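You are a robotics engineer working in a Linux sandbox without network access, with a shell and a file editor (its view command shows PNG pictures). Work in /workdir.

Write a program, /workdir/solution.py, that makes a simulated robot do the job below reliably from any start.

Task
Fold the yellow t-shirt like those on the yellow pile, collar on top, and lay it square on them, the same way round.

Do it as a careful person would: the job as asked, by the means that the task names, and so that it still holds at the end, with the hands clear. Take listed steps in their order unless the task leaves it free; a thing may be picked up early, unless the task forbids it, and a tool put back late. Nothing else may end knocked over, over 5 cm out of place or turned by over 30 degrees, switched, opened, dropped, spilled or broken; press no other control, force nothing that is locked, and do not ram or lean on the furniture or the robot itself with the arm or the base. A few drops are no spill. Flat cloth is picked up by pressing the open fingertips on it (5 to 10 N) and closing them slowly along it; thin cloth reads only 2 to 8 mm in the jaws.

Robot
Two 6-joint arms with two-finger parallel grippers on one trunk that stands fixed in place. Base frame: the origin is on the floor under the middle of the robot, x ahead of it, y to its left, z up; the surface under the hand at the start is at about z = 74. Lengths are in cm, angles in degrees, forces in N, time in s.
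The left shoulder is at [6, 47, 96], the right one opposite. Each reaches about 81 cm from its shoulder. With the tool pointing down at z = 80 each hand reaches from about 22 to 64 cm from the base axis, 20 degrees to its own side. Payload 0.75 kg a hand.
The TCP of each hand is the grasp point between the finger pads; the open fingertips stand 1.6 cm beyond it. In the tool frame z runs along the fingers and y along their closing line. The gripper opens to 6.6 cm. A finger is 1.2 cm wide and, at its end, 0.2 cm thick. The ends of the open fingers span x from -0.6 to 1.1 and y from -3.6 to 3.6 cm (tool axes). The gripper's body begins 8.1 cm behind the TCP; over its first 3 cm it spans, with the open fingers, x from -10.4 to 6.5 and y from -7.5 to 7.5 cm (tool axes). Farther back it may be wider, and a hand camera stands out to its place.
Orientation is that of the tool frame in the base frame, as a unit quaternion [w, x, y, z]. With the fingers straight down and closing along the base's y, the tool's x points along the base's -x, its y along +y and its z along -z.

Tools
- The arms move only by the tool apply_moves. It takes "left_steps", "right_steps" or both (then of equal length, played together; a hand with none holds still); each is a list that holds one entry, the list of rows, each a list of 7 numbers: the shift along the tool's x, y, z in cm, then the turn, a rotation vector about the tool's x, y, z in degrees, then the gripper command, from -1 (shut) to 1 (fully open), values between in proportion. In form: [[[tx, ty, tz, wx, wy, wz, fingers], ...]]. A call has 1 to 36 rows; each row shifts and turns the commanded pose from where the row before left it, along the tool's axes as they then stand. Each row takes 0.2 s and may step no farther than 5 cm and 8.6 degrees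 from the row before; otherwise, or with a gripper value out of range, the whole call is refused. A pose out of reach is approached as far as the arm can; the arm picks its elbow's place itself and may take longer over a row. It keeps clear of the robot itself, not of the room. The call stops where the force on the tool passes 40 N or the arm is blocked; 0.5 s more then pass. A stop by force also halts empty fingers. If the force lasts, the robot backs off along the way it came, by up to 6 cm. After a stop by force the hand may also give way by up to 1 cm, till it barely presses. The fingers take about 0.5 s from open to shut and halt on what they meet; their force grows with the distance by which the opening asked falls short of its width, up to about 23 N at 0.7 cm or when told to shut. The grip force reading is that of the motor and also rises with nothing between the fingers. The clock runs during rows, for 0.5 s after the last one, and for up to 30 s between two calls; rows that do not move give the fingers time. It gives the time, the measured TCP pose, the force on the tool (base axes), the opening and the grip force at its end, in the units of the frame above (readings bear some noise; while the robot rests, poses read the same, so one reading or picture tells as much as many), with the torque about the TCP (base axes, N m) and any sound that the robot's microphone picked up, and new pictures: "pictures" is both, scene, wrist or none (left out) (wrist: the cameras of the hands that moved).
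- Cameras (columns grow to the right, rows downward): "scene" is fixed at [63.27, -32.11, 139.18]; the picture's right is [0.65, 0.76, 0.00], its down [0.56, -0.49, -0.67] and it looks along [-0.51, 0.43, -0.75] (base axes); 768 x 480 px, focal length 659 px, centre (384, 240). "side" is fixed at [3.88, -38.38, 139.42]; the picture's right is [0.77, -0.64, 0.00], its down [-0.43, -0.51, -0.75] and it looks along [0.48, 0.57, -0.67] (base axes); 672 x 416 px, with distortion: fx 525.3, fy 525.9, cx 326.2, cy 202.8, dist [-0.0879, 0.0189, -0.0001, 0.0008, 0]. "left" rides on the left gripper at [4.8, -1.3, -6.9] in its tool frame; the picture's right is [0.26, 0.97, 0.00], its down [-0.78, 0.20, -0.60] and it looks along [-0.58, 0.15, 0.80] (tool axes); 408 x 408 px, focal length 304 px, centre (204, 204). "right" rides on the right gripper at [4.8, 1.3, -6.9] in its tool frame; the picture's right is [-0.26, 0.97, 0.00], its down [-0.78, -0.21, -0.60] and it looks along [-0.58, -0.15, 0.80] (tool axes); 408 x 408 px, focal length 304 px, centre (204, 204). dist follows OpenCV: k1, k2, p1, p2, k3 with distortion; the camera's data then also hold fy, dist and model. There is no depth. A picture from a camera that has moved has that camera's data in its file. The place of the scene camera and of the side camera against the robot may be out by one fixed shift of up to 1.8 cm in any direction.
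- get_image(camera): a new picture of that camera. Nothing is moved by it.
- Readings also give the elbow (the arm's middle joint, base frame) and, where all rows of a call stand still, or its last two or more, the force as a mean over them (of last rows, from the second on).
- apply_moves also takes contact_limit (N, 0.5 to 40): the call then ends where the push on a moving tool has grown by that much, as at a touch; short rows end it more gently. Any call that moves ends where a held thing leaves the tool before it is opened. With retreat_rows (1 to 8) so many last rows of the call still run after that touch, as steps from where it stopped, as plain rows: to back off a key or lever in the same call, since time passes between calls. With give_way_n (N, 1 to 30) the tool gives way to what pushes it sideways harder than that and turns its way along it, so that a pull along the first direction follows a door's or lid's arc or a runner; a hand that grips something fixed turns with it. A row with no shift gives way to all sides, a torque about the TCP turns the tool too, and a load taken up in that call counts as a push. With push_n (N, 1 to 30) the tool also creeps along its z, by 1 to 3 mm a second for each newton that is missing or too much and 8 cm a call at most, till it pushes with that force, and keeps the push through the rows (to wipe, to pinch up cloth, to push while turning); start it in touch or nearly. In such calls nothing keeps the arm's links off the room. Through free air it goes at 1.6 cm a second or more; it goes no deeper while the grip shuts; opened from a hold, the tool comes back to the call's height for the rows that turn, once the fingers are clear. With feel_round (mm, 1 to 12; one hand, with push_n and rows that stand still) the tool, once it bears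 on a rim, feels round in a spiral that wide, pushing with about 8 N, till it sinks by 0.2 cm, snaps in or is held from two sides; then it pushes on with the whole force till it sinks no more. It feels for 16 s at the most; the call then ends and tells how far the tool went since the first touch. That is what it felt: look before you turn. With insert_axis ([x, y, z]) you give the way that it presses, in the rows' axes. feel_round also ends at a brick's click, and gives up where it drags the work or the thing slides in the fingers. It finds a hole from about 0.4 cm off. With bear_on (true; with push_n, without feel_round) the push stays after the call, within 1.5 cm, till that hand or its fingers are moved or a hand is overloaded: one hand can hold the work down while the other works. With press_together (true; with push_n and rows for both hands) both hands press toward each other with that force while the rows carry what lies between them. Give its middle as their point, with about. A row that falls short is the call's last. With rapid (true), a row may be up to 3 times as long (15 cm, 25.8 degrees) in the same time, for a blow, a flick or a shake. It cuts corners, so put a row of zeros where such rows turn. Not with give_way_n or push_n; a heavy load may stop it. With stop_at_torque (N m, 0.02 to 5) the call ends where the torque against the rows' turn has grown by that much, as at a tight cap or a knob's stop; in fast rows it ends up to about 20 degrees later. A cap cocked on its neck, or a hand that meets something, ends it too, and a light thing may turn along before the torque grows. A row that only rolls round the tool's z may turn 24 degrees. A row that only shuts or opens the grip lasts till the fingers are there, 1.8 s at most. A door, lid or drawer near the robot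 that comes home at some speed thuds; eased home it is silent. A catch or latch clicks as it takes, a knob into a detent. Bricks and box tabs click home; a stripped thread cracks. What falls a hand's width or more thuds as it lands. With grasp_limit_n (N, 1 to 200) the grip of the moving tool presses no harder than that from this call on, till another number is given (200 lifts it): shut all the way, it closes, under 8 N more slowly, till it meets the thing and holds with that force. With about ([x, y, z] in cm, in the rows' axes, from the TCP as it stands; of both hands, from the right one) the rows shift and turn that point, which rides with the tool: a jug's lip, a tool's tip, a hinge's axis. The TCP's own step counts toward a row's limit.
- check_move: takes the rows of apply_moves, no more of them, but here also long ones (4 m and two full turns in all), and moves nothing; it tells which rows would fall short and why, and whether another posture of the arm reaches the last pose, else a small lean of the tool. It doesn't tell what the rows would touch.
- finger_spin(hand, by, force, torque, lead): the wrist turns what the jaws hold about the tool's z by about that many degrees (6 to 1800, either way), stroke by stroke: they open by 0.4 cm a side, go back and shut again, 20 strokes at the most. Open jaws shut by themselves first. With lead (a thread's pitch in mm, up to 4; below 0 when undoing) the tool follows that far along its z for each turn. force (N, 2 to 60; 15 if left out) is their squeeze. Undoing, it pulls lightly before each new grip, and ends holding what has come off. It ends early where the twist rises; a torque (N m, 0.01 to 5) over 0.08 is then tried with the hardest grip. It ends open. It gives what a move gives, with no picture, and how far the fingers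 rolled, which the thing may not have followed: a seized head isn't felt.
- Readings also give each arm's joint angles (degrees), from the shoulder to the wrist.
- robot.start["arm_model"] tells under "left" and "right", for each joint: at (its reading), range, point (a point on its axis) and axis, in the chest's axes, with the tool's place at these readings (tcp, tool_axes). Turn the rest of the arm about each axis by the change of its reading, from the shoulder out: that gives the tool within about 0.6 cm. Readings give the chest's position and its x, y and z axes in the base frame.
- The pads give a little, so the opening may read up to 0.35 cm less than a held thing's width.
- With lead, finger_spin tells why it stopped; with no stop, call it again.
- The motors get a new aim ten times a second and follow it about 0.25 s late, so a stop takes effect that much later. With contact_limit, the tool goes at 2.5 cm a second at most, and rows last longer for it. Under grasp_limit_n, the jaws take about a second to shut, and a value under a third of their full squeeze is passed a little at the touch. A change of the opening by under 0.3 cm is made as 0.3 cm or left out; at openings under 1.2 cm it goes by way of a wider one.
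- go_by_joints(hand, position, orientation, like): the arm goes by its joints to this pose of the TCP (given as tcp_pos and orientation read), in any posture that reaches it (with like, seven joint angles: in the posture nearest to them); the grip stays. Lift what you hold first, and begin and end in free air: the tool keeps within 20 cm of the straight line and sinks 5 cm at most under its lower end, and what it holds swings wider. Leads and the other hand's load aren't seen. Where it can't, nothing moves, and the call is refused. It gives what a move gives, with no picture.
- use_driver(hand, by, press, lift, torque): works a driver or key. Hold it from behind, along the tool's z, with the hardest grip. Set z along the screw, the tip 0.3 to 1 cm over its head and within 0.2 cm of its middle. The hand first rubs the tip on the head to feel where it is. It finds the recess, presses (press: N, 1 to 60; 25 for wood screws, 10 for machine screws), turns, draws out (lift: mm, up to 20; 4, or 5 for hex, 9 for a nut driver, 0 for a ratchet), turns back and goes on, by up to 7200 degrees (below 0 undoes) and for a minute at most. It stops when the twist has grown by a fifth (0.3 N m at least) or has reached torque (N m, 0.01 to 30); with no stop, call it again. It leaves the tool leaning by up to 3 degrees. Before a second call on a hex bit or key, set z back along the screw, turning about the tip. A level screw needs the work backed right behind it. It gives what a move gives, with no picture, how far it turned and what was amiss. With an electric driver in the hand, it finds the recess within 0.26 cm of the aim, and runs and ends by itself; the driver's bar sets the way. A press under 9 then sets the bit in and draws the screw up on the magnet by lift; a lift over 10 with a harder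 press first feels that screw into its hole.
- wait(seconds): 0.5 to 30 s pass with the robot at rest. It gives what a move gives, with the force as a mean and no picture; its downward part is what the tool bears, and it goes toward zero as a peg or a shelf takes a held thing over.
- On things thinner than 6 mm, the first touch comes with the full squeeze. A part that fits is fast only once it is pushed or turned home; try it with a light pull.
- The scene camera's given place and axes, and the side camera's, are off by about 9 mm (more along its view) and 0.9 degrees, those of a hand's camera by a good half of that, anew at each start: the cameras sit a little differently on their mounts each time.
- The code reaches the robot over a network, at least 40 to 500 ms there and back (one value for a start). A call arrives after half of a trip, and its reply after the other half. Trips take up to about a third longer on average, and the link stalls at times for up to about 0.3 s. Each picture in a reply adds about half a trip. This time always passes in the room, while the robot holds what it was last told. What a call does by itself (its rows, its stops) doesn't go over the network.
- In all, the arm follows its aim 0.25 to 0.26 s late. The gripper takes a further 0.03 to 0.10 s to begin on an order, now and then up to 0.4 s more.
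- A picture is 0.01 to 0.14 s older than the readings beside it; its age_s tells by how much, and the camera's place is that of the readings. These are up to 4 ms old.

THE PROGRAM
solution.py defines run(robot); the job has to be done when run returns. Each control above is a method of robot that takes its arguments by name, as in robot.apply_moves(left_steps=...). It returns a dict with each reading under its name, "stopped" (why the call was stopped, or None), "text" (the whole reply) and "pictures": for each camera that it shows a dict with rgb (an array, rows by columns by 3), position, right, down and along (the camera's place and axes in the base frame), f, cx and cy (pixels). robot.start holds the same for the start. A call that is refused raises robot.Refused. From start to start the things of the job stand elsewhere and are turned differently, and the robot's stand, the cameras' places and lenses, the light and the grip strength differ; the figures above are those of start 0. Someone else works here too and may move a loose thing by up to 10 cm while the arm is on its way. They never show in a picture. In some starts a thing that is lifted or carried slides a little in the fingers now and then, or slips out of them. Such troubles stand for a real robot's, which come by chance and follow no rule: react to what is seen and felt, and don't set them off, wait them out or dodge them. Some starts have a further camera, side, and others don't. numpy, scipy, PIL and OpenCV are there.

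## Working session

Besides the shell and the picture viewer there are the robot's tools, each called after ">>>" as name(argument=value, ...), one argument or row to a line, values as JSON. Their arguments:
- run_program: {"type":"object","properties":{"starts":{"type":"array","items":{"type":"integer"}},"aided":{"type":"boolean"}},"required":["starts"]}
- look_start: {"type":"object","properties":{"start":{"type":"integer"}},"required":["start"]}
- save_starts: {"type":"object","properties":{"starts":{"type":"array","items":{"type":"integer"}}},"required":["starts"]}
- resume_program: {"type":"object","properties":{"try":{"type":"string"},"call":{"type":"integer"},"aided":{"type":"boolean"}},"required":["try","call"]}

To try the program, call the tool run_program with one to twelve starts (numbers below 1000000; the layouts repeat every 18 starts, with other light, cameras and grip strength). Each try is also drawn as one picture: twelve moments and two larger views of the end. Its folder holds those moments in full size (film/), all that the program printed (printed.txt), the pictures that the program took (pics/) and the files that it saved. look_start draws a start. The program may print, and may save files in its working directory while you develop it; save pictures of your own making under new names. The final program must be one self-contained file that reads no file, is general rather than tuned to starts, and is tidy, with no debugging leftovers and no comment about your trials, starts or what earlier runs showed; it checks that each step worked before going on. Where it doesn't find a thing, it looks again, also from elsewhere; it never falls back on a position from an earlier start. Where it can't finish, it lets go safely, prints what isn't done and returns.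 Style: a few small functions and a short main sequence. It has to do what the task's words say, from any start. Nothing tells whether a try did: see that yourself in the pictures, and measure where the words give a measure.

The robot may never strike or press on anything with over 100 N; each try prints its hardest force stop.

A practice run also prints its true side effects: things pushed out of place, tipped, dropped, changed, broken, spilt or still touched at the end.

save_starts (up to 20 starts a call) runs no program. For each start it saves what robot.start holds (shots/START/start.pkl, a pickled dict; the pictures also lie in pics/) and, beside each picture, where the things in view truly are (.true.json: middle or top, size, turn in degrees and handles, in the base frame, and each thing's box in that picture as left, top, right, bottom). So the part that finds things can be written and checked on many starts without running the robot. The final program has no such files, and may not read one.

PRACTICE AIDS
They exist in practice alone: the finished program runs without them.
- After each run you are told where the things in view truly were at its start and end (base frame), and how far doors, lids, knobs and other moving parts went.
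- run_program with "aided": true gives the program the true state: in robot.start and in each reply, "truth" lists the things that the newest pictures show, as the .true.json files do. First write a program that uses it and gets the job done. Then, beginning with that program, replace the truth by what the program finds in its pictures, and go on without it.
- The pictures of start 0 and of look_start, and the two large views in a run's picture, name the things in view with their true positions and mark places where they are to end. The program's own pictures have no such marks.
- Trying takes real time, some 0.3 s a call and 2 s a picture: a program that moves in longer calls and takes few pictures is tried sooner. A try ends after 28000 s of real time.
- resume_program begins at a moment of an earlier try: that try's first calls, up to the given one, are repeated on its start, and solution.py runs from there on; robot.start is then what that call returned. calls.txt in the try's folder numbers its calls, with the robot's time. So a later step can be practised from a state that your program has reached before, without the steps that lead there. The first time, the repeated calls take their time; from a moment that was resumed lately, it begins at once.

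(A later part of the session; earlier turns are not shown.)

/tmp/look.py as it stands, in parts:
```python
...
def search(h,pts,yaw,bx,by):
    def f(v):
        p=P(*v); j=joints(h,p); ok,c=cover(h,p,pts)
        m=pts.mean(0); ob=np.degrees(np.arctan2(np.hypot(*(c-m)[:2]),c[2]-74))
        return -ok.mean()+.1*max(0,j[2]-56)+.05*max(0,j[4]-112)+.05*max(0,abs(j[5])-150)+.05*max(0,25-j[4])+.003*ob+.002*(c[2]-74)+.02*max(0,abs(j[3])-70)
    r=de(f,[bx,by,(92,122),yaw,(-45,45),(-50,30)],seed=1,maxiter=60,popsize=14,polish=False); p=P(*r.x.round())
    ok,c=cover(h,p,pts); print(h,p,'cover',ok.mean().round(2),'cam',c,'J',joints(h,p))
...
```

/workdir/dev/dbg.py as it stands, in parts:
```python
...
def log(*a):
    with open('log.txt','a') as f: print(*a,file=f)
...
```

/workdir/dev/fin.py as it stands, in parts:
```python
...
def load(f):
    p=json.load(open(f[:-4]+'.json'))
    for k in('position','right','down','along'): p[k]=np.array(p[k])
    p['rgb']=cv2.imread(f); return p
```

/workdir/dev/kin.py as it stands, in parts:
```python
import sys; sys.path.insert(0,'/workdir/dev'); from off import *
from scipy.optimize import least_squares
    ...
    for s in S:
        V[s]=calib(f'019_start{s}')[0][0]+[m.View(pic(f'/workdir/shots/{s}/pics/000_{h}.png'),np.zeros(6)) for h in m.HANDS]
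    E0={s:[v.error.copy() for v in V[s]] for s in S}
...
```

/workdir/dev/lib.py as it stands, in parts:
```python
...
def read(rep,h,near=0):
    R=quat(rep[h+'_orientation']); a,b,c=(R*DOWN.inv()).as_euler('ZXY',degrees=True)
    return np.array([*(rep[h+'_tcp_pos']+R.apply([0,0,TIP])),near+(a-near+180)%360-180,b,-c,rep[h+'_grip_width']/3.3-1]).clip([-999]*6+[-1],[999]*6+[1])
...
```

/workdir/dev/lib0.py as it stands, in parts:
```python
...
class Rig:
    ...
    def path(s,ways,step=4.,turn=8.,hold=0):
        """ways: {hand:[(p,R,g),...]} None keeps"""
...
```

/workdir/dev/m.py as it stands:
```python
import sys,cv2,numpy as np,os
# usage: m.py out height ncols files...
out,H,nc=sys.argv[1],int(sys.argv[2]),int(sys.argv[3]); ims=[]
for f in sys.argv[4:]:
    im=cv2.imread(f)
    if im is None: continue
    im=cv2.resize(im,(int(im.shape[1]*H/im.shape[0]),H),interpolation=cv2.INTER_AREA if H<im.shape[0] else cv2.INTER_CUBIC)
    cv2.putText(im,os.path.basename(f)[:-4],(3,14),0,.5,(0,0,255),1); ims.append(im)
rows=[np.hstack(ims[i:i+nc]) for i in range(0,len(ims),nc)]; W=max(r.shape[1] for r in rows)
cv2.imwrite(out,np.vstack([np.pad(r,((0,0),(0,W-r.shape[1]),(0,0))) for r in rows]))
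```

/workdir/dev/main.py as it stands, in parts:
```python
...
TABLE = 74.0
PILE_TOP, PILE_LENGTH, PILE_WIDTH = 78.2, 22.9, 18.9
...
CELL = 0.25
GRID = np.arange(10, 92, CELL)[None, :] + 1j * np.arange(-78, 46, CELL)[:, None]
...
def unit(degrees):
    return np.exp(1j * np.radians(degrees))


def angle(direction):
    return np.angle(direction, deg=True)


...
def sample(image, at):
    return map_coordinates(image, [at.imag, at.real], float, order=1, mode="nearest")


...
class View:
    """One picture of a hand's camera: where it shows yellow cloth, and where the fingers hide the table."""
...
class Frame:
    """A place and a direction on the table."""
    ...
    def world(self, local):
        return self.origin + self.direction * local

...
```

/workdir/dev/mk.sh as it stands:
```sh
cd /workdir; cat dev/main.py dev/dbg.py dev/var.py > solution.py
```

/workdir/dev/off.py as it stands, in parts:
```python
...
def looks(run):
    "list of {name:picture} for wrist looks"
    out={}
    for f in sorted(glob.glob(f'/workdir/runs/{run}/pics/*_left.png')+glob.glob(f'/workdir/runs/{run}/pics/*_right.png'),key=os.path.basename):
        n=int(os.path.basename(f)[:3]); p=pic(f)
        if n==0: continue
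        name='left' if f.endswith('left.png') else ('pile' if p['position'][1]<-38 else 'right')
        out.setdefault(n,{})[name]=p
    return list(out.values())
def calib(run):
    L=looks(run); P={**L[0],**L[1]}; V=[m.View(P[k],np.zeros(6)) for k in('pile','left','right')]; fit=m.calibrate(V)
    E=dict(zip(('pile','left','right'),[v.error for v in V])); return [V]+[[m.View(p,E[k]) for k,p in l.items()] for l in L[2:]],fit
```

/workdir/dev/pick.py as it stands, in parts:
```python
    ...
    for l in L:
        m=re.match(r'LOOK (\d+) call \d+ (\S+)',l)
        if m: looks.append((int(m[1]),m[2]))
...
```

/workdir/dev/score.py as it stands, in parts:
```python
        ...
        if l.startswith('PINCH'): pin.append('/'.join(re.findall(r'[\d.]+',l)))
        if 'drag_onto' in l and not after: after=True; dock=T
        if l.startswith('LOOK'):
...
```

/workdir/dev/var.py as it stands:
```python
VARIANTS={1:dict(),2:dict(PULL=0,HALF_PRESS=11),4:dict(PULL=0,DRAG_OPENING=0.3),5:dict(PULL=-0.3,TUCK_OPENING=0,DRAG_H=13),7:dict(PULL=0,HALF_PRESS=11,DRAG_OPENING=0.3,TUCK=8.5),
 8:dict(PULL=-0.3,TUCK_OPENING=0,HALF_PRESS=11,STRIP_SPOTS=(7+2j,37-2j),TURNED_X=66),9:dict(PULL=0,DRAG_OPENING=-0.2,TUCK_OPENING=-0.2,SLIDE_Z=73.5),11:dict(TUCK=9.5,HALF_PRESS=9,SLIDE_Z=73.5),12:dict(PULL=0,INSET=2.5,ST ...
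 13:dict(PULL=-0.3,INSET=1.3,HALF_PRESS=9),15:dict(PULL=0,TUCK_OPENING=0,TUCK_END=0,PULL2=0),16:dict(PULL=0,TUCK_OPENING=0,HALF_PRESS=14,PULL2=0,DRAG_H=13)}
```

```bash
cd /workdir && grep -E 'PUSH|push_pile ' runs/019_start1/log.txt | cut -c1-175 | sed -n 13,28p; ls runs/019_start1/film runs/019_start1; python3 - <<'E'
import json,glob
for s in range(18):
    d=json.load(open(glob.glob(f'/workdir/shots/{s}/pics/*scene.json')[0])); print(s,[round(v) for v in d['position']],end=' ')
E
```

```text
PUSH l 31.2-1.6j 2 > 32.5-13.6j 10 chord 12.0+0.0j off -1.5 cost 2.0
 90 _push/push_pile t=261 l [ 29.3  10.3  75.2 -89.   -1.6  10.1   1. ] off [-0.2  0.2 -0.7 -0.7 -0.2 -0.9] F [-0.1 -0.3  2.9] w 6.56 
 91 _push/push_pile t=264 l [ 29.3  -4.   75.  -80.6  -1.7   9.6   1. ] off [ 0.3  0.7 -0.2  0.7 -0.4 -0.6] F [-2.   6.   1.6] w 6.56 
 92 _push/push_pile t=265 l [ 29.2  -1.4  76.  -79.9  -2.    9.    1. ] off [-0.6 -0.1 -1.1 -0.5 -0.2 -1. ] F [ 2.9 -4.4 -1.6] w 6.56 
PUSH r 32.0-14.7j 7 > 35.2-29.9j 16 chord 15.5+0.0j off -1.3 cost 2.1
 97 move_pile/_push/push_pile t=280 r [ 29.3  -3.   75.2 -79.8   0.4   5.8   1. ] off [-0.3  0.1 -0.7  0.  -0.3  0.6] F [ 0.9 -0.2  2.5] w 6.6 
 98 move_pile/_push/push_pile t=283 r [ 31.1 -20.7  74.5 -70.5   0.5   5.9   1. ] off [-0.5  0.2  0.3  0.4 -0.8  0. ] F [1.6 4.3 0.2] w 6.6 
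 99 move_pile/_push/push_pile t=284 r [ 30.1 -18.6  76.  -70.   -0.3   6.    1. ] off [-0.1 -1.  -0.5 -0.4 -0.8  0.7] F [ 0.6  0.9 -2.6] w 6.6 
PUSH r 35.8-31.5j 14 > 35.5-44.5j -17 chord 13.0+0.0j off 5.0 cost 2.9
104 move_pile/_push/push_pile t=302 r [ 37.7 -18.7  75.2 -72.6   0.5   6.    1. ] off [ 0.3 -0.2  0.4 -0.4  0.7 -0.5] F [-0.2  1.7  1.8] w 6.6 
105 move_pile/_push/push_pile t=307 r [  43.2  -36.4   75.6 -103.8    0.5    5.9    1. ] off [-0.1  0.7  0.2  0.7 -0.6 -0. ] F [3.1 2.9 0.8] w 6.6 
106 move_pile/_push/push_pile t=308 r [  43.6  -33.9   76.  -103.1   -0.1    5.9    1. ] off [-0.1 -0.9  0.3 -0.4  0.4  0.1] F [-3.5 -1.   1.7] w 6.6 
PUSH r 36.2-46.8j -8 > 40.3-29.3j -19 chord 18.0-0.0j off 1.3 cost 2.3
111 move_pile/_push/push_pile t=322 r [ 33.3 -58.5  75.2  85.3  -0.3   6.3   1. ] off [ 0.4  0.4  0.6  0.1 -0.8  0.4] F [1.8 6.4 4.4] w 6.6 
112 move_pile/_push/push_pile t=326 r [ 35.9 -38.3  75.8  74.5  -0.5   6.7   1. ] off [-0.5 -1.2 -0.6 -1.   0.5 -0.8] F [-3.  -1.5  0.6] w 6.6 
113 move_pile/_push/push_pile t=327 r [ 34.7 -41.4  76.   73.6   0.    5.9   1. ] off [ 0.3  0.4 -0.4  0.3  0.2 -0.1] F [ 3.3  1.4 -4. ] w 6.6 
runs/019_start1:
L01.png
L02.png
L03.png
L04.png
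L05.png
L06.png
L07.png
L08.png
L09.png
L10.png
L11.png
L12.png
L13.png
L14.png
L15.png
L16.png
L17.png
L18.png
L19.png
calls.txt
film
film.png
log.txt
pics
printed.txt
solution.py

runs/019_start1/film:
00_0s.png
01_17s.png
02_49s.png
03_67s.png
04_91s.png
05_111s.png
06_141s.png
07_176s.png
08_206s.png
09_251s.png
10_316s.png
11_373s.png
0 [63, -32, 139] 1 [66, -29, 135] 2 [61, -46, 123] 3 [59, 38, 129] 4 [1, -37, 138] 5 [2, 29, 143] 6 [70, 1, 141] 7 [4, 33, 145] 8 [66, 42, 123] 9 [-10, 40, 125] 10 [3, -37, 134] 11 [66, 36, 125] 12 [65, 22, 140] 13 [27, 48, 132] 14 [-4, 46, 125] 15 [67, -8, 143] 16 [55, 43, 131] 17 [69, 11, 140] 
```

```bash
cd /workdir && python3 dev/m.py /tmp/b.png 420 3 runs/019_start1/film/09_251s.png runs/019_start1/film/10_316s.png runs/019_start1/film/11_373s.png runs/019_start2/film/0[789]*.png; ls runs/019_start2/film
```

```text
00_0s.png
01_25s.png
02_48s.png
03_64s.png
04_82s.png
05_102s.png
06_113s.png
07_136s.png
08_162s.png
09_190s.png
10_230s.png
11_269s.png
```

View /tmp/b.png

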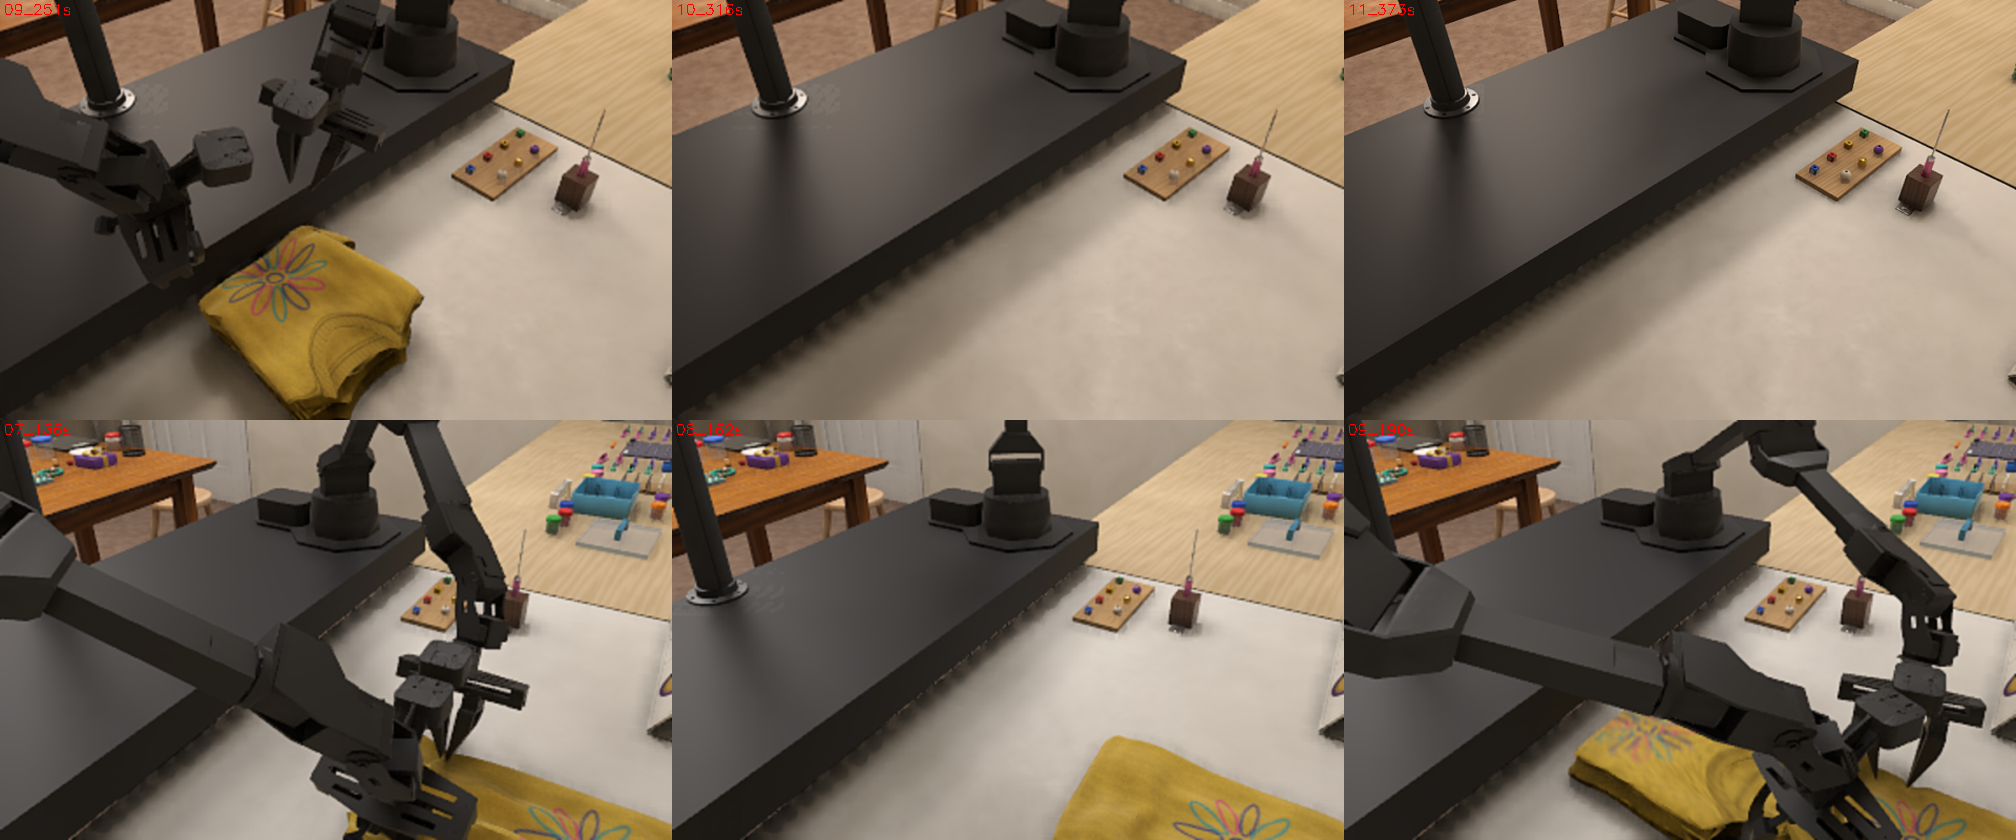

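```bash
cd /workdir && sh dev/mk.sh && cat > /tmp/p1.py <<'E'
import sys,re,pickle; sys.path.insert(0,'/workdir/dev'); from off import *
import os; os.chdir('/tmp')
data=[]
for s in (1,2,4,5,7,11,12,13,15,16):
    run=f'019_start{s}'; V,fit=calib(run); L=open(f'/workdir/runs/{run}/log.txt').read().split('\n')
    # pictures by call number
    files={}
    for f in sorted(glob.glob(f'/workdir/runs/{run}/pics/*_left.png')+glob.glob(f'/workdir/runs/{run}/pics/*_right.png')):
        files.setdefault(int(os.path.basename(f)[:3]),[]).append(f)
    files.pop(0,None); V=V[1:]; k=0; laid=False; exp=None
    for l in L:
        if 'drag_onto' in l: laid=True
        if l.startswith('PUSH'): w=l.split(); exp=(complex(w[5]),float(w[6]))
        mm=re.match(r'LOOK (\d+) call \d+ (\S+)',l)
        if not mm or int(mm[1])<=2: continue
        two=('docked' in mm[2]) or ('cloth' in mm[2] and int(mm[1]) in (6,7,8))
        vs=V[k]+(V[k+1] if two and k+1<len(V) else []); k+=1+two
        if 'pile' in mm[2]:
            t=[e for e in eval(l[l.index('['):]) if e[0]!='neck']
            if t: data.append(dict(s=s,n=int(mm[1]),views=[(v.picture,v.error) for v in vs],laid=laid,exp=exp,T=[(complex(*e[0][:2]),e[1]+90) for e in sorted(t,key=lambda e:-e[0][2])],tag=mm[2]))
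    print(s,k,len(V))
pickle.dump(data,open('/tmp/p1.pkl','wb')); print(len(data))
E
python3 /tmp/p1.py
```

```text
1 21 21
2 17 17
4 24 24
5 20 20
7 25 25
11 21 21
12 14 14
13 17 17
15 20 20
16 19 19
75
```

```bash
cd /workdir && cat > /tmp/p2.py <<'E'
import sys,re,pickle,time; sys.path.insert(0,'/workdir/dev'); from off import *
from s_ import *
E
cat > /tmp/p2.py <<'E'
import sys,re,pickle,time; sys.path.insert(0,'/workdir/dev'); from off import *
globals().update({k:v for k,v in m.__dict__.items() if not k.startswith('__')})
data=pickle.load(open('/tmp/p1.pkl','rb'))
def evidence(views,heights):
    yellow, seen = np.ones(GRID.shape, bool), np.zeros(GRID.shape, bool)
    for view in views:
        for z in heights:
            pixel = view.pixel(GRID, z); shown = sample(view.hidden, pixel) == 0
            yellow &= ~shown | (sample(view.yellow, pixel) > 0.5); seen |= shown
    return yellow&seen,seen
def find(views,guess,heights,L=22.2,W=17.7,blur=3,d=1.0):
    yellow,seen=evidence(views,heights)
    image=cv2.GaussianBlur(np.where(seen,2.*yellow-1,0),(0,0),blur)
    t=np.linspace(-.85,.85,9)
    edge=np.concatenate([(t*L+1j*W)/2,(t*L-1j*W)/2,(L+1j*t*W)/2,(-L+1j*t*W)/2]); normal=np.repeat([1j,-1j,1,-1],9)*d
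    for reach,sweep in ((12,45),(1.5,6)):
        s=np.linspace(-1,1,15); a,b,c=(q.reshape(-1,1) for q in np.meshgrid(s,s,s))
        F=Frame(guess.origin+reach*(a+1j*b),guess.direction*unit(sweep*c))
        sc=(sample(image,(F.world(edge-normal)-GRID[0,0])/CELL)-sample(image,(F.world(edge+normal)-GRID[0,0])/CELL)).mean(1)/2
        k=sc.argmax(); guess=Frame(F.origin[k,0],F.direction[k,0])
    return guess,sc[k]
for name,kw in (('a',{}),('b',dict(blur=5,d=1.5)),('c',dict(blur=5,d=1.0,W=18.3))):
  E={0:[],1:[]}
  for D_ in data:
    if D_['s']==7 and D_['n']>17: continue
    vs=[View(*v) for v in D_['views']]; T=D_['T']; c=np.mean([t[0] for t in T]); a=np.mean([t[1] for t in T])
    g=Frame(D_['exp'][0],unit(D_['exp'][1])) if D_['exp'] else Frame(c+5-4j,1)
    t0=time.time(); F,sc=find(vs,g,[TABLE+1,PILE_TOP-.3+D_['laid']],**kw)
    e=(F.origin-c)/unit(a); E[int(D_['laid'])].append([e.real,e.imag,angle(F.direction)-a,sc])
    if name=='b' and (abs(e)>1.6 or abs(angle(F.direction)-a)>6 or sc<.5): print(D_['s'],D_['n'],D_['laid'],len(vs),len(T),f'{c:.0f} {e:.1f} {angle(F.direction)-a:.1f} {sc:.2f}')
  np.set_printoptions(precision=2)
  for k in E: print(name,k,len(E[k]),np.mean(E[k],0),np.std(E[k],0),time.time()-t0)
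E
python3 /tmp/p2.py
```

```text
a 0 30 [  0.44   0.12 -12.06   0.51] [ 4.02  0.66 29.75  0.1 ] 0.04518413543701172
a 1 39 [ 0.02 -0.56  2.    0.54] [0.55 1.1  4.33 0.06] 0.04550480842590332
1 15 True 1 1 35-31j -0.3-0.2j 3.7 0.49
2 12 True 2 1 34-1j -0.7-0.1j 9.7 0.68
2 13 True 2 2 34-13j -0.7-0.8j 6.1 0.63
2 14 True 1 2 32-31j -0.1-0.0j 9.1 0.50
2 15 True 1 2 33-45j -0.3+0.2j 4.9 0.48
4 13 False 4 2 38-18j 23.0+3.1j -54.4 0.35
5 14 True 2 2 33-12j 0.2-1.8j 0.6 0.61
5 15 True 1 1 36-28j 0.6-1.9j 2.4 0.52
5 18 True 1 2 38-42j 0.5-1.6j 0.4 0.56
7 16 True 2 2 36-29j -0.0+0.3j 8.1 0.50
7 17 True 1 2 44-46j -0.2+1.9j 0.6 0.52
11 11 False 2 1 43-24j -1.0-1.5j -3.6 0.52
11 12 False 1 2 37-41j 0.1+0.4j -83.2 0.48
11 13 False 2 2 35-15j -0.7+0.4j -90.3 0.60
11 15 False 4 2 35-15j -0.8+0.3j -89.3 0.59
11 16 False 4 2 35-16j 2.6+0.2j -107.6 0.36
13 14 True 1 1 32-28j 1.1-0.7j -4.9 0.45
13 15 True 1 2 34-39j 1.1-2.8j -1.1 0.53
15 12 False 4 1 31+2j -0.0-0.2j 8.3 0.41
15 13 True 2 1 31+2j 1.1-1.3j 5.3 0.65
15 15 True 2 2 39-24j 0.4-1.5j 6.7 0.63
16 9 False 1 2 39-48j -0.8+0.8j 2.5 0.49
16 14 True 1 2 35-32j -0.5-1.6j -5.9 0.57
b 0 30 [  0.46   0.22 -13.42   0.55] [ 4.24  0.71 32.83  0.08] 0.042875051498413086
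b 1 39 [ 0.09 -0.53  2.61  0.57] [0.56 0.9  3.57 0.05] 0.04322981834411621
c 0 30 [  0.39   0.13 -12.94   0.38] [ 4.    0.65 32.51  0.07] 0.04402899742126465
c 1 39 [ 0.08 -0.56  2.86  0.43] [0.56 0.86 3.35 0.04] 0.04442763328552246
```

```bash
cd /workdir && for s in 1 2 5 13 15 16; do echo == $s; grep -E ' shove/slide ' runs/019_start$s/log.txt | sed -n 1,4p | cut -c20-150 | tr -s ' '; grep -E '^LOOK' runs/019_start$s/log.txt | grep -oE "LOOK [0-9]+|'neck', \[[^]]*\]" | tr '\n' ' ' | sed "s/'neck', //g; s/LOOK //g" | cut -c60-330; echo; grep STRIP runs/019_start$s/log.txt | cut -c7- | tr '\n' '|'; echo; done
```

```text
== 1
14 l [ 50.6 7. 73.8 -72. -1.6 22.4 1. ] off [ 0.2 -0.3 1.1 -0.5 0.7 0.9] F [-4.9 4.2 17.9] w 6.58 
14 r [50.4 -5.5 73.8 72.2 -0.4 23.3 1. ] off [-0. 0.2 0.8 -0.3 -0. 0.4] F [-5.7 -4.1 15.5] w 6.6 
16 l [ 60.5 6.3 73.8 -71.1 1.2 47.6 1. ] off [-0.2 -1.6 1.5 -0.2 -0.7 1.5] F [-1. -0.4 14.5] w 6.6 
16 r [60.5 -6.3 73.8 73.1 -3.3 46. 1. ] off [-0.6 1.4 1.1 -0.1 1.4 1. ] F [-0.4 0.9 12.2] w 6.6 
] 4 [41.4, 21.6, 74.2] 5 [44.0, 21.7, 74.2] 6 [67.6, 0.7, 74.2] 7 [76.5, -1.0, 74.2] 8 [74.4, 0.3, 74.2] 9 [74.4, 0.3, 74.2] 10 [74.4, 0.3, 74.2] 11 [74.4, 0.3, 74.2] 12 [74.4, 0.3, 74.2] 13 [40.5, -2.4, 79.0] 14 [41.5, -14.8, 78.9] 15 [44.8, -30.6, 78.9] 16 [44.9, -48.8

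44.7+22.0j 91.5 L 43.3 w 17.8|68.0+0.4j -0.9 L 42.5 w 17.6|77.0+0.4j 0.4 L 41.8 w 16.8|75.0+0.5j 1.4 L 33.3 w 17.3|74.9+0.8j 2.7 L 28.8 w 17.0|
== 2
10 l [ 49.3 6.7 73.8 -66.2 -0.9 24.3 1. ] off [ 0.1 -0.3 1. 0.3 -0.1 0.9] F [-4.9 4.5 19.1] w 6.6 
10 r [49.9 -6.5 73.8 69.6 -3.4 21. 1. ] off [-0.2 0.2 0.6 -0.2 0.1 0.7] F [-5.4 -4.5 18.3] w 6.6 
12 l [ 60.5 6.6 73.8 -68.9 -0.4 46.4 1. ] off [-0.6 -1.9 1.4 -0.1 -0.8 1.4] F [-3.4 -0.8 14.3] w 6.6 
12 r [60.5 -6.6 73.8 66.9 -3.1 40.6 1. ] off [-1. 1.8 0.6 0.4 1.4 0.5] F [-2.1 1. 12.5] w 6.6 
] 4 [41.6, 22.1, 74.2] 5 [44.0, 22.2, 74.2] 6 [68.0, -0.1, 74.2] 7 [77.6, -1.7, 74.2] 8 [76.5, -0.7, 74.2] 9 [76.5, -0.7, 74.2] 10 [76.5, -0.7, 74.2] 11 [76.4, -0.8, 74.2] 12 [45.5, -0.3, 78.3] 13 [44.7, -13.6, 78.3] 14 [42.4, -31.8, 78.3] 15 [43.6, -43.4, 78.3] 

42.8+22.0j 91.5 L 42.3 w 18.5|67.1+0.9j 2.6 L 42.1 w 18.3|77.3+1.6j 4.0 L 41.6 w 17.0|75.3-0.0j 0.6 L 33.3 w 18.3|75.4-1.4j -7.7 L 27.1 w 17.4|
== 5
22 l [ 50. 7.5 73.8 -66.3 1.3 23.2 1. ] off [ 0. -0.3 1.1 0.6 0.2 0.6] F [-4.8 5.1 17.9] w 6.59 
22 r [50. -5.5 73.8 71.1 1.9 21.9 1. ] off [-0. 0.4 0.9 1. -0.5 0.7] F [-5.6 -4.6 15.4] w 6.57 
25 l [ 60.5 6.5 73.8 -66.4 1.4 45. 1. ] off [-0.6 -1.5 1.3 0.2 -1.3 0.9] F [-4.5 1.1 16.7] w 6.59 
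25 r [60.5 -6.5 73.8 71. -0.7 45.2 1. ] off [-0.7 1.9 1.3 1. 0.2 1.6] F [ 1. 1.5 12.2] w 6.59 
] 4 [41.2, 22.6, 74.2] 5 [43.6, 22.7, 74.2] 6 [68.2, 0.5, 74.2] 7 [77.3, 0.1, 74.2] 8 [75.9, -0.3, 74.2] 9 [75.9, -0.3, 74.2] 10 [75.9, -0.3, 74.2] 11 [75.9, -0.3, 74.2] 12 [75.8, -0.5, 74.2] 13 [43.3, -0.8, 78.3] 14 [43.9, -13.0, 78.3] 15 [46.8, -26.4, 78.3] 16 [44.3, -

42.9+22.1j 92.1 L 41.9 w 18.5|67.5+1.0j 0.1 L 41.5 w 18.0|76.8-0.4j -1.0 L 40.8 w 17.5|75.2+0.4j 0.0 L 32.8 w 18.5|75.1-0.2j -4.2 L 28.0 w 18.1|
== 13
11 l [ 50.1 8.4 73.8 -74. -1.1 22.5 1. ] off [-0.1 -0.2 0.9 0.5 -0.5 0.3] F [-3.9 4.3 18.2] w 6.59 
11 r [49.9 -6.2 73.8 68.7 1.3 22.1 1. ] off [-0. 0.4 0.8 0.3 -0.1 0.4] F [-5.6 -4.7 16.6] w 6.59 
14 l [ 60.5 7.3 73.8 -73.3 1.2 46.7 1. ] off [-0.3 -1.5 1.4 0.5 -1.7 1.3] F [-1.2 -0.4 14.7] w 6.59 
14 r [60.5 -7.3 73.8 69.4 1.4 42.4 1. ] off [-0.8 1.9 1.1 2.1 -0.4 1.1] F [-1.5 0.6 12.2] w 6.59 
] 4 [41.5, 23.0, 74.2] 5 [43.9, 22.8, 74.2] 6 [67.7, -0.7, 74.2] 7 [77.1, -0.7, 74.2] 8 [75.8, -1.6, 74.2] 9 [75.8, -1.6, 74.2] 10 [75.8, -1.6, 74.2] 11 [75.8, -1.6, 74.2] 12 [42.3, -3.3, 78.9] 13 [42.0, -15.6, 78.9] 14 [43.4, -30.8, 78.9] 15 [46.1, -36.9, 78.9] 

42.7+22.8j 93.1 L 42.3 w 19.1|67.5+0.9j -0.7 L 41.8 w 18.8|76.8-0.9j -2.8 L 40.9 w 17.8|75.5+0.4j 0.0 L 33.5 w 19.0|75.5+0.8j 1.1 L 29.8 w 18.8|
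== 15
19 l [ 50.7 7.1 73.8 -70. -0.3 22.2 1. ] off [ 0. -0.2 0.8 0.3 -0.1 0.4] F [-5.3 5.1 16.7] w 6.6 
19 r [50.8 -5.6 73.8 69.1 2.3 23. 1. ] off [ 0.1 0.3 1. -0.5 -0.2 0.6] F [-4.8 -5.1 17.7] w 6.6 
22 l [ 60.5 6.3 73.8 -70.1 0.4 45. 1. ] off [-0.5 -1.5 1.2 -0.4 -1. 0.8] F [-2. -0.4 12.3] w 6.6 
22 r [60.5 -6.3 73.8 69. 0.9 44.9 1. ] off [-1. 2. 1.5 0.6 1.1 1.3] F [-1.9 1.8 14.2] w 6.6 
] 4 [42.7, 22.5, 74.2] 5 [44.7, 22.3, 74.2] 6 [68.9, -0.7, 74.3] 7 [77.0, -2.3, 74.2] 8 [77.0, -2.4, 74.2] 9 [77.0, -2.4, 74.2] 10 [77.0, -2.4, 74.2] 11 [77.0, -2.4, 74.2] 12 [77.0, -2.4, 74.2] 13 [43.4, 2.3, 78.0] 14 [44.8, -6.6, 78.0] 15 [50.1, -21.9, 78.0] 16 [50.7, -

43.4+21.3j 91.5 L 41.3 w 18.0|68.3+0.8j 0.1 L 41.8 w 17.8|76.0-1.1j -3.6 L 40.3 w 16.6|75.9-1.4j -5.5 L 33.2 w 17.7|75.8-1.5j -5.7 L 29.7 w 17.6|
== 16
10 l [ 49.3 6.6 73.8 -67.8 -1.9 25.7 1. ] off [ 0.2 -0.5 1.5 0.2 0.1 1.2] F [-6.6 5.7 21.5] w 6.6 
10 r [49.3 -6.1 73.8 70.8 -2.7 21.5 1. ] off [-0.2 0.3 0.6 -0.4 0.3 0.4] F [-5.6 -4.1 16. ] w 6.6 
13 l [ 60.5 6.4 73.8 -67.8 -1.2 48. 1. ] off [-0.5 -2. 2. -0.4 -1.4 1.8] F [-5.2 -0.1 18.3] w 6.6 
13 r [60.5 -6.4 73.8 70.8 -2.4 41. 1. ] off [-1. 1.6 0.6 0.7 0.9 0.6] F [-5.7 -1.1 10.9] w 6.6 
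.2] 4 [42.0, 22.1, 74.2] 5 [44.5, 22.4, 74.2] 6 [67.1, -0.8, 74.5] 7 [77.5, -1.3, 74.2] 8 [76.2, -0.5, 74.2] 9 [76.2, -0.5, 74.2] 10 [76.2, -0.5, 74.2] 11 [76.2, -0.6, 74.2] 12 [42.9, -4.7, 77.6] 13 [42.6, -17.3, 77.2] 14 [46.4, -30.2, 77.2] 15 [44.7, -53.0, 77.0] 16 [50

43.8+22.0j 91.8 L 42.3 w 18.5|66.8+0.2j -0.0 L 41.5 w 17.9|77.4+1.1j 3.8 L 41.5 w 17.1|75.8+0.6j 3.3 L 33.3 w 17.8|75.5-0.4j -1.2 L 28.1 w 17.5|
```

```bash
cd /workdir && grep -h 'ERR' runs/01[89]_*/log.txt | grep -v shut_on | sed 's/\[.*ERR//' | cut -c1-230 | sort -k2 | head -24; grep -h '^FIT' runs/019_*/log.txt | awk '{print $3,$4,$6,"<",$8,$9}' | tr '\n' '|'; cat > /tmp/p3.py <<'E'
exec(open('/tmp/p2.py').read().split('for name,kw')[0])
import ast
PILES=eval(re.search(r'PILES=(.*)',open('/workdir/dev/dbg.py').read())[1])
for run in sorted(glob.glob('/workdir/runs/01[589]_*')):
    run=os.path.basename(run); s=int(run.split('start')[1])%18
    p=looks(run)[0]['pile']; v=View(p,np.zeros(6)); x,y,a=PILES[s]
    F,sc=find([v],Frame(x+1j*y,unit(a+90)),[TABLE+1,PILE_TOP-.3],blur=5,d=1.5)
    loc=(np.arange(-9,9.1,.2)[:,None]+1j*np.arange(-6,6.1,.2)); px=v.pixel(F.world(loc),PILE_TOP); ok=sample(v.hidden,px)==0
    r,g,b=v.rgb.transpose(2,0,1); hue=sample(g/(r+6),px); dev=abs(hue-np.median(hue[ok]))
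    print(s,f'{sc:.2f} {np.average(loc.real[ok],weights=dev[ok]**2):.1f} {ok.mean():.1f}',end=' | ')
E
python3 /tmp/p3.py
```

```text
 85 drag_onto t=226 l  stopped in row 6 (right hand): the held thing left the tool; the commanded pose is now the measured one
 85 drag_onto t=226 r  stopped in row 6 (right hand): the held thing left the tool; the commanded pose is now the measured one
 79 drag_onto t=238 l  left hand out of reach, approached as far as the arm can: row 10 (row 10: the arm would meet the robot's body; short by 0.5 cm and 0.0 degrees)
 79 drag_onto t=238 r  left hand out of reach, approached as far as the arm can: row 10 (row 10: the arm would meet the robot's body; short by 0.5 cm and 0.0 degrees)
 83 move_pile/_push/push_pile t=218 r  right hand out of reach, approached as far as the arm can: row 1 (row 1: joint 2 at its end (1 is at the shoulder); short by 0.2 cm and 1.0 degrees)
 90 move_pile/_push/push_pile t=246 r  right hand out of reach, approached as far as the arm can: row 2 (row 2: joint 2 at its end (1 is at the shoulder); short by 0.6 cm and 4.0 degrees)
 93 push t=278 l  stopped in row 4 (left hand): the force on the tool passed its limit at 40 N (the readings are from after the stop); the commanded pose is now the measured one
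103 push_pile/_hover/hover t=275 r  stopped in row 4 (right hand): the force on the tool passed its limit at 42 N (the readings are from after the stop); the commanded pose is now the measured one
 31 turn_cloth t=100 l  right hand out of reach, approached as far as the arm can: row 18 (row 18: the arm would meet the other arm; short by 0.4 cm and 1.0 degrees)
 31 turn_cloth t=100 r  right hand out of reach, approached as far as the arm can: row 18 (row 18: the arm would meet the other arm; short by 0.4 cm and 1.0 degrees)
 31 turn_cloth t=104 l  right hand out of reach, approached as far as the arm can: row 23 (row 23: the arm would meet the other arm; short by 1.2 cm and 4.0 degrees)
 31 turn_cloth t=104 r  right hand out of reach, approached as far as the arm can: row 23 (row 23: the arm would meet the other arm; short by 1.2 cm and 4.0 degrees)
 34 turn_cloth t=108 l  right hand out of reach, approached as far as the arm can: row 19 (row 19: the arm would meet the other arm; short by 0.4 cm and 1.0 degrees)
 34 turn_cloth t=108 r  right hand out of reach, approached as far as the arm can: row 19 (row 19: the arm would meet the other arm; short by 0.4 cm and 1.0 degrees)
 36 turn_cloth t=114 l  stopped in row 9 (left hand): the arm was blocked (arm near the other arm); the commanded pose is now the measured one
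 36 turn_cloth t=114 r  stopped in row 9 (left hand): the arm was blocked (arm near the other arm); the commanded pose is now the measured one
 31 turn_cloth t=98 l  right hand out of reach, approached as far as the arm can: row 17 (row 17: the arm would meet the other arm; short by 0.3 cm and 1.0 degrees)
 31 turn_cloth t=98 r  right hand out of reach, approached as far as the arm can: row 17 (row 17: the arm would meet the other arm; short by 0.3 cm and 1.0 degrees)
 31 turn_cloth/slide t=94 l  left hand out of reach, approached as far as the arm can: row 24 (row 24: the arm can't take that pose from this posture; short by 0.3 cm and 2.0 degrees)
 31 turn_cloth/slide t=94 r  left hand out of reach, approached as far as the arm can: row 24 (row 24: the arm can't take that pose from this posture; short by 0.3 cm and 2.0 degrees)
45.6+23.4j -88.7 0.44 < 45.3+23.2j -90.0|41.1+22.5j -88.4 0.43 < 44.1+23.4j -88.7|46.0+15.8j -88.8 0.94 < 45.3+17.6j -90.0|41.8+15.5j -87.3 0.98 < 44.5+15.7j -88.8|43.0+22.0j -86.8 0.48 < 45.3+22.5j -90.0|39.0+21.5j -85.1 0.69 < 41.5+21.9j -86.8|42.8+24.6j -86.2 1.76 < 45.3+22.7j -90.0|40.9+23.6j -89.1 0.45 < 41.3+24.5j -86.2|43.6+22.1j -87.3 0.87 < 45.3+22.4j -90.0|41.3+21.8j -89.5 0.73 < 42.1+22.0j -87.3|44.6+22.2j -88.1 0.67 < 45.3+22.8j -90.0|41.3+22.0j -88.3 0.47 < 43.1+22.2j -88.1|44.3+21.4j -88.0 0.96 < 45.3+22.3j -90.0|40.2+21.6j -88.6 0.59 < 42.8+21.3j -88.0|43.9+18.9j -87.4 2.95 < 45.3+18.3j -90.0|41.9+17.2j -90.1 0.69 < 42.4+18.9j -87.4|43.7+23.6j -87.6 1.43 < 45.3+22.7j -90.0|40.5+22.6j -88.8 0.64 < 42.2+23.6j -87.6|45.1+22.3j -86.8 1.03 < 45.3+22.5j -90.0|40.6+21.0j -85.0 1.19 < 43.6+22.2j -86.8|46.0+22.8j -89.8 1.32 < 45.3+22.7j -90.0|42.6+22.7j -89.5 0.58 < 44.5+22.8j -89.8|46.1+22.6j -89.0 0.78 < 45.3+22.8j -90.0|42.5+23.0j -89.6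 0.58 < 44.6+22.6j -89.0|0 0.60 -4.6 1.0 | 10 0.61 -4.2 1.0 | 12 0.66 -4.4 1.0 | 13 0.61 -4.0 1.0 | 14 0.64 -4.5 1.0 | 16 0.51 -4.3 1.0 | 2 0.51 -4.1 1.0 | 6 0.64 -4.4 1.0 | 7 0.57 -4.2 1.0 | 8 0.66 -4.2 1.0 | 0 0.61 -4.6 1.0 | 1 0.68 -4.3 1.0 | 2 0.53 -4.4 1.0 | 3 0.68 -4.2 1.0 | 6 0.59 -4.3 1.0 | 7 0.59 -4.2 1.0 | 8 0.66 -4.5 1.0 | 10 0.64 -4.5 1.0 | 13 0.65 -4.5 1.0 | 14 0.66 -4.3 1.0 | 1 0.71 -4.3 1.0 | 11 0.61 -4.5 1.0 | 12 0.66 -4.4 1.0 | 13 0.61 -4.0 1.0 | 15 0.59 -4.3 1.0 | 16 0.51 -4.3 1.0 | 2 0.51 -4.1 1.0 | 4 0.55 -4.4 1.0 | 5 0.63 -4.4 1.0 | 7 0.57 -4.2 1.0 | 8 0.66 -4.2 1.0 | 9 0.70 -4.4 1.0 | 
```

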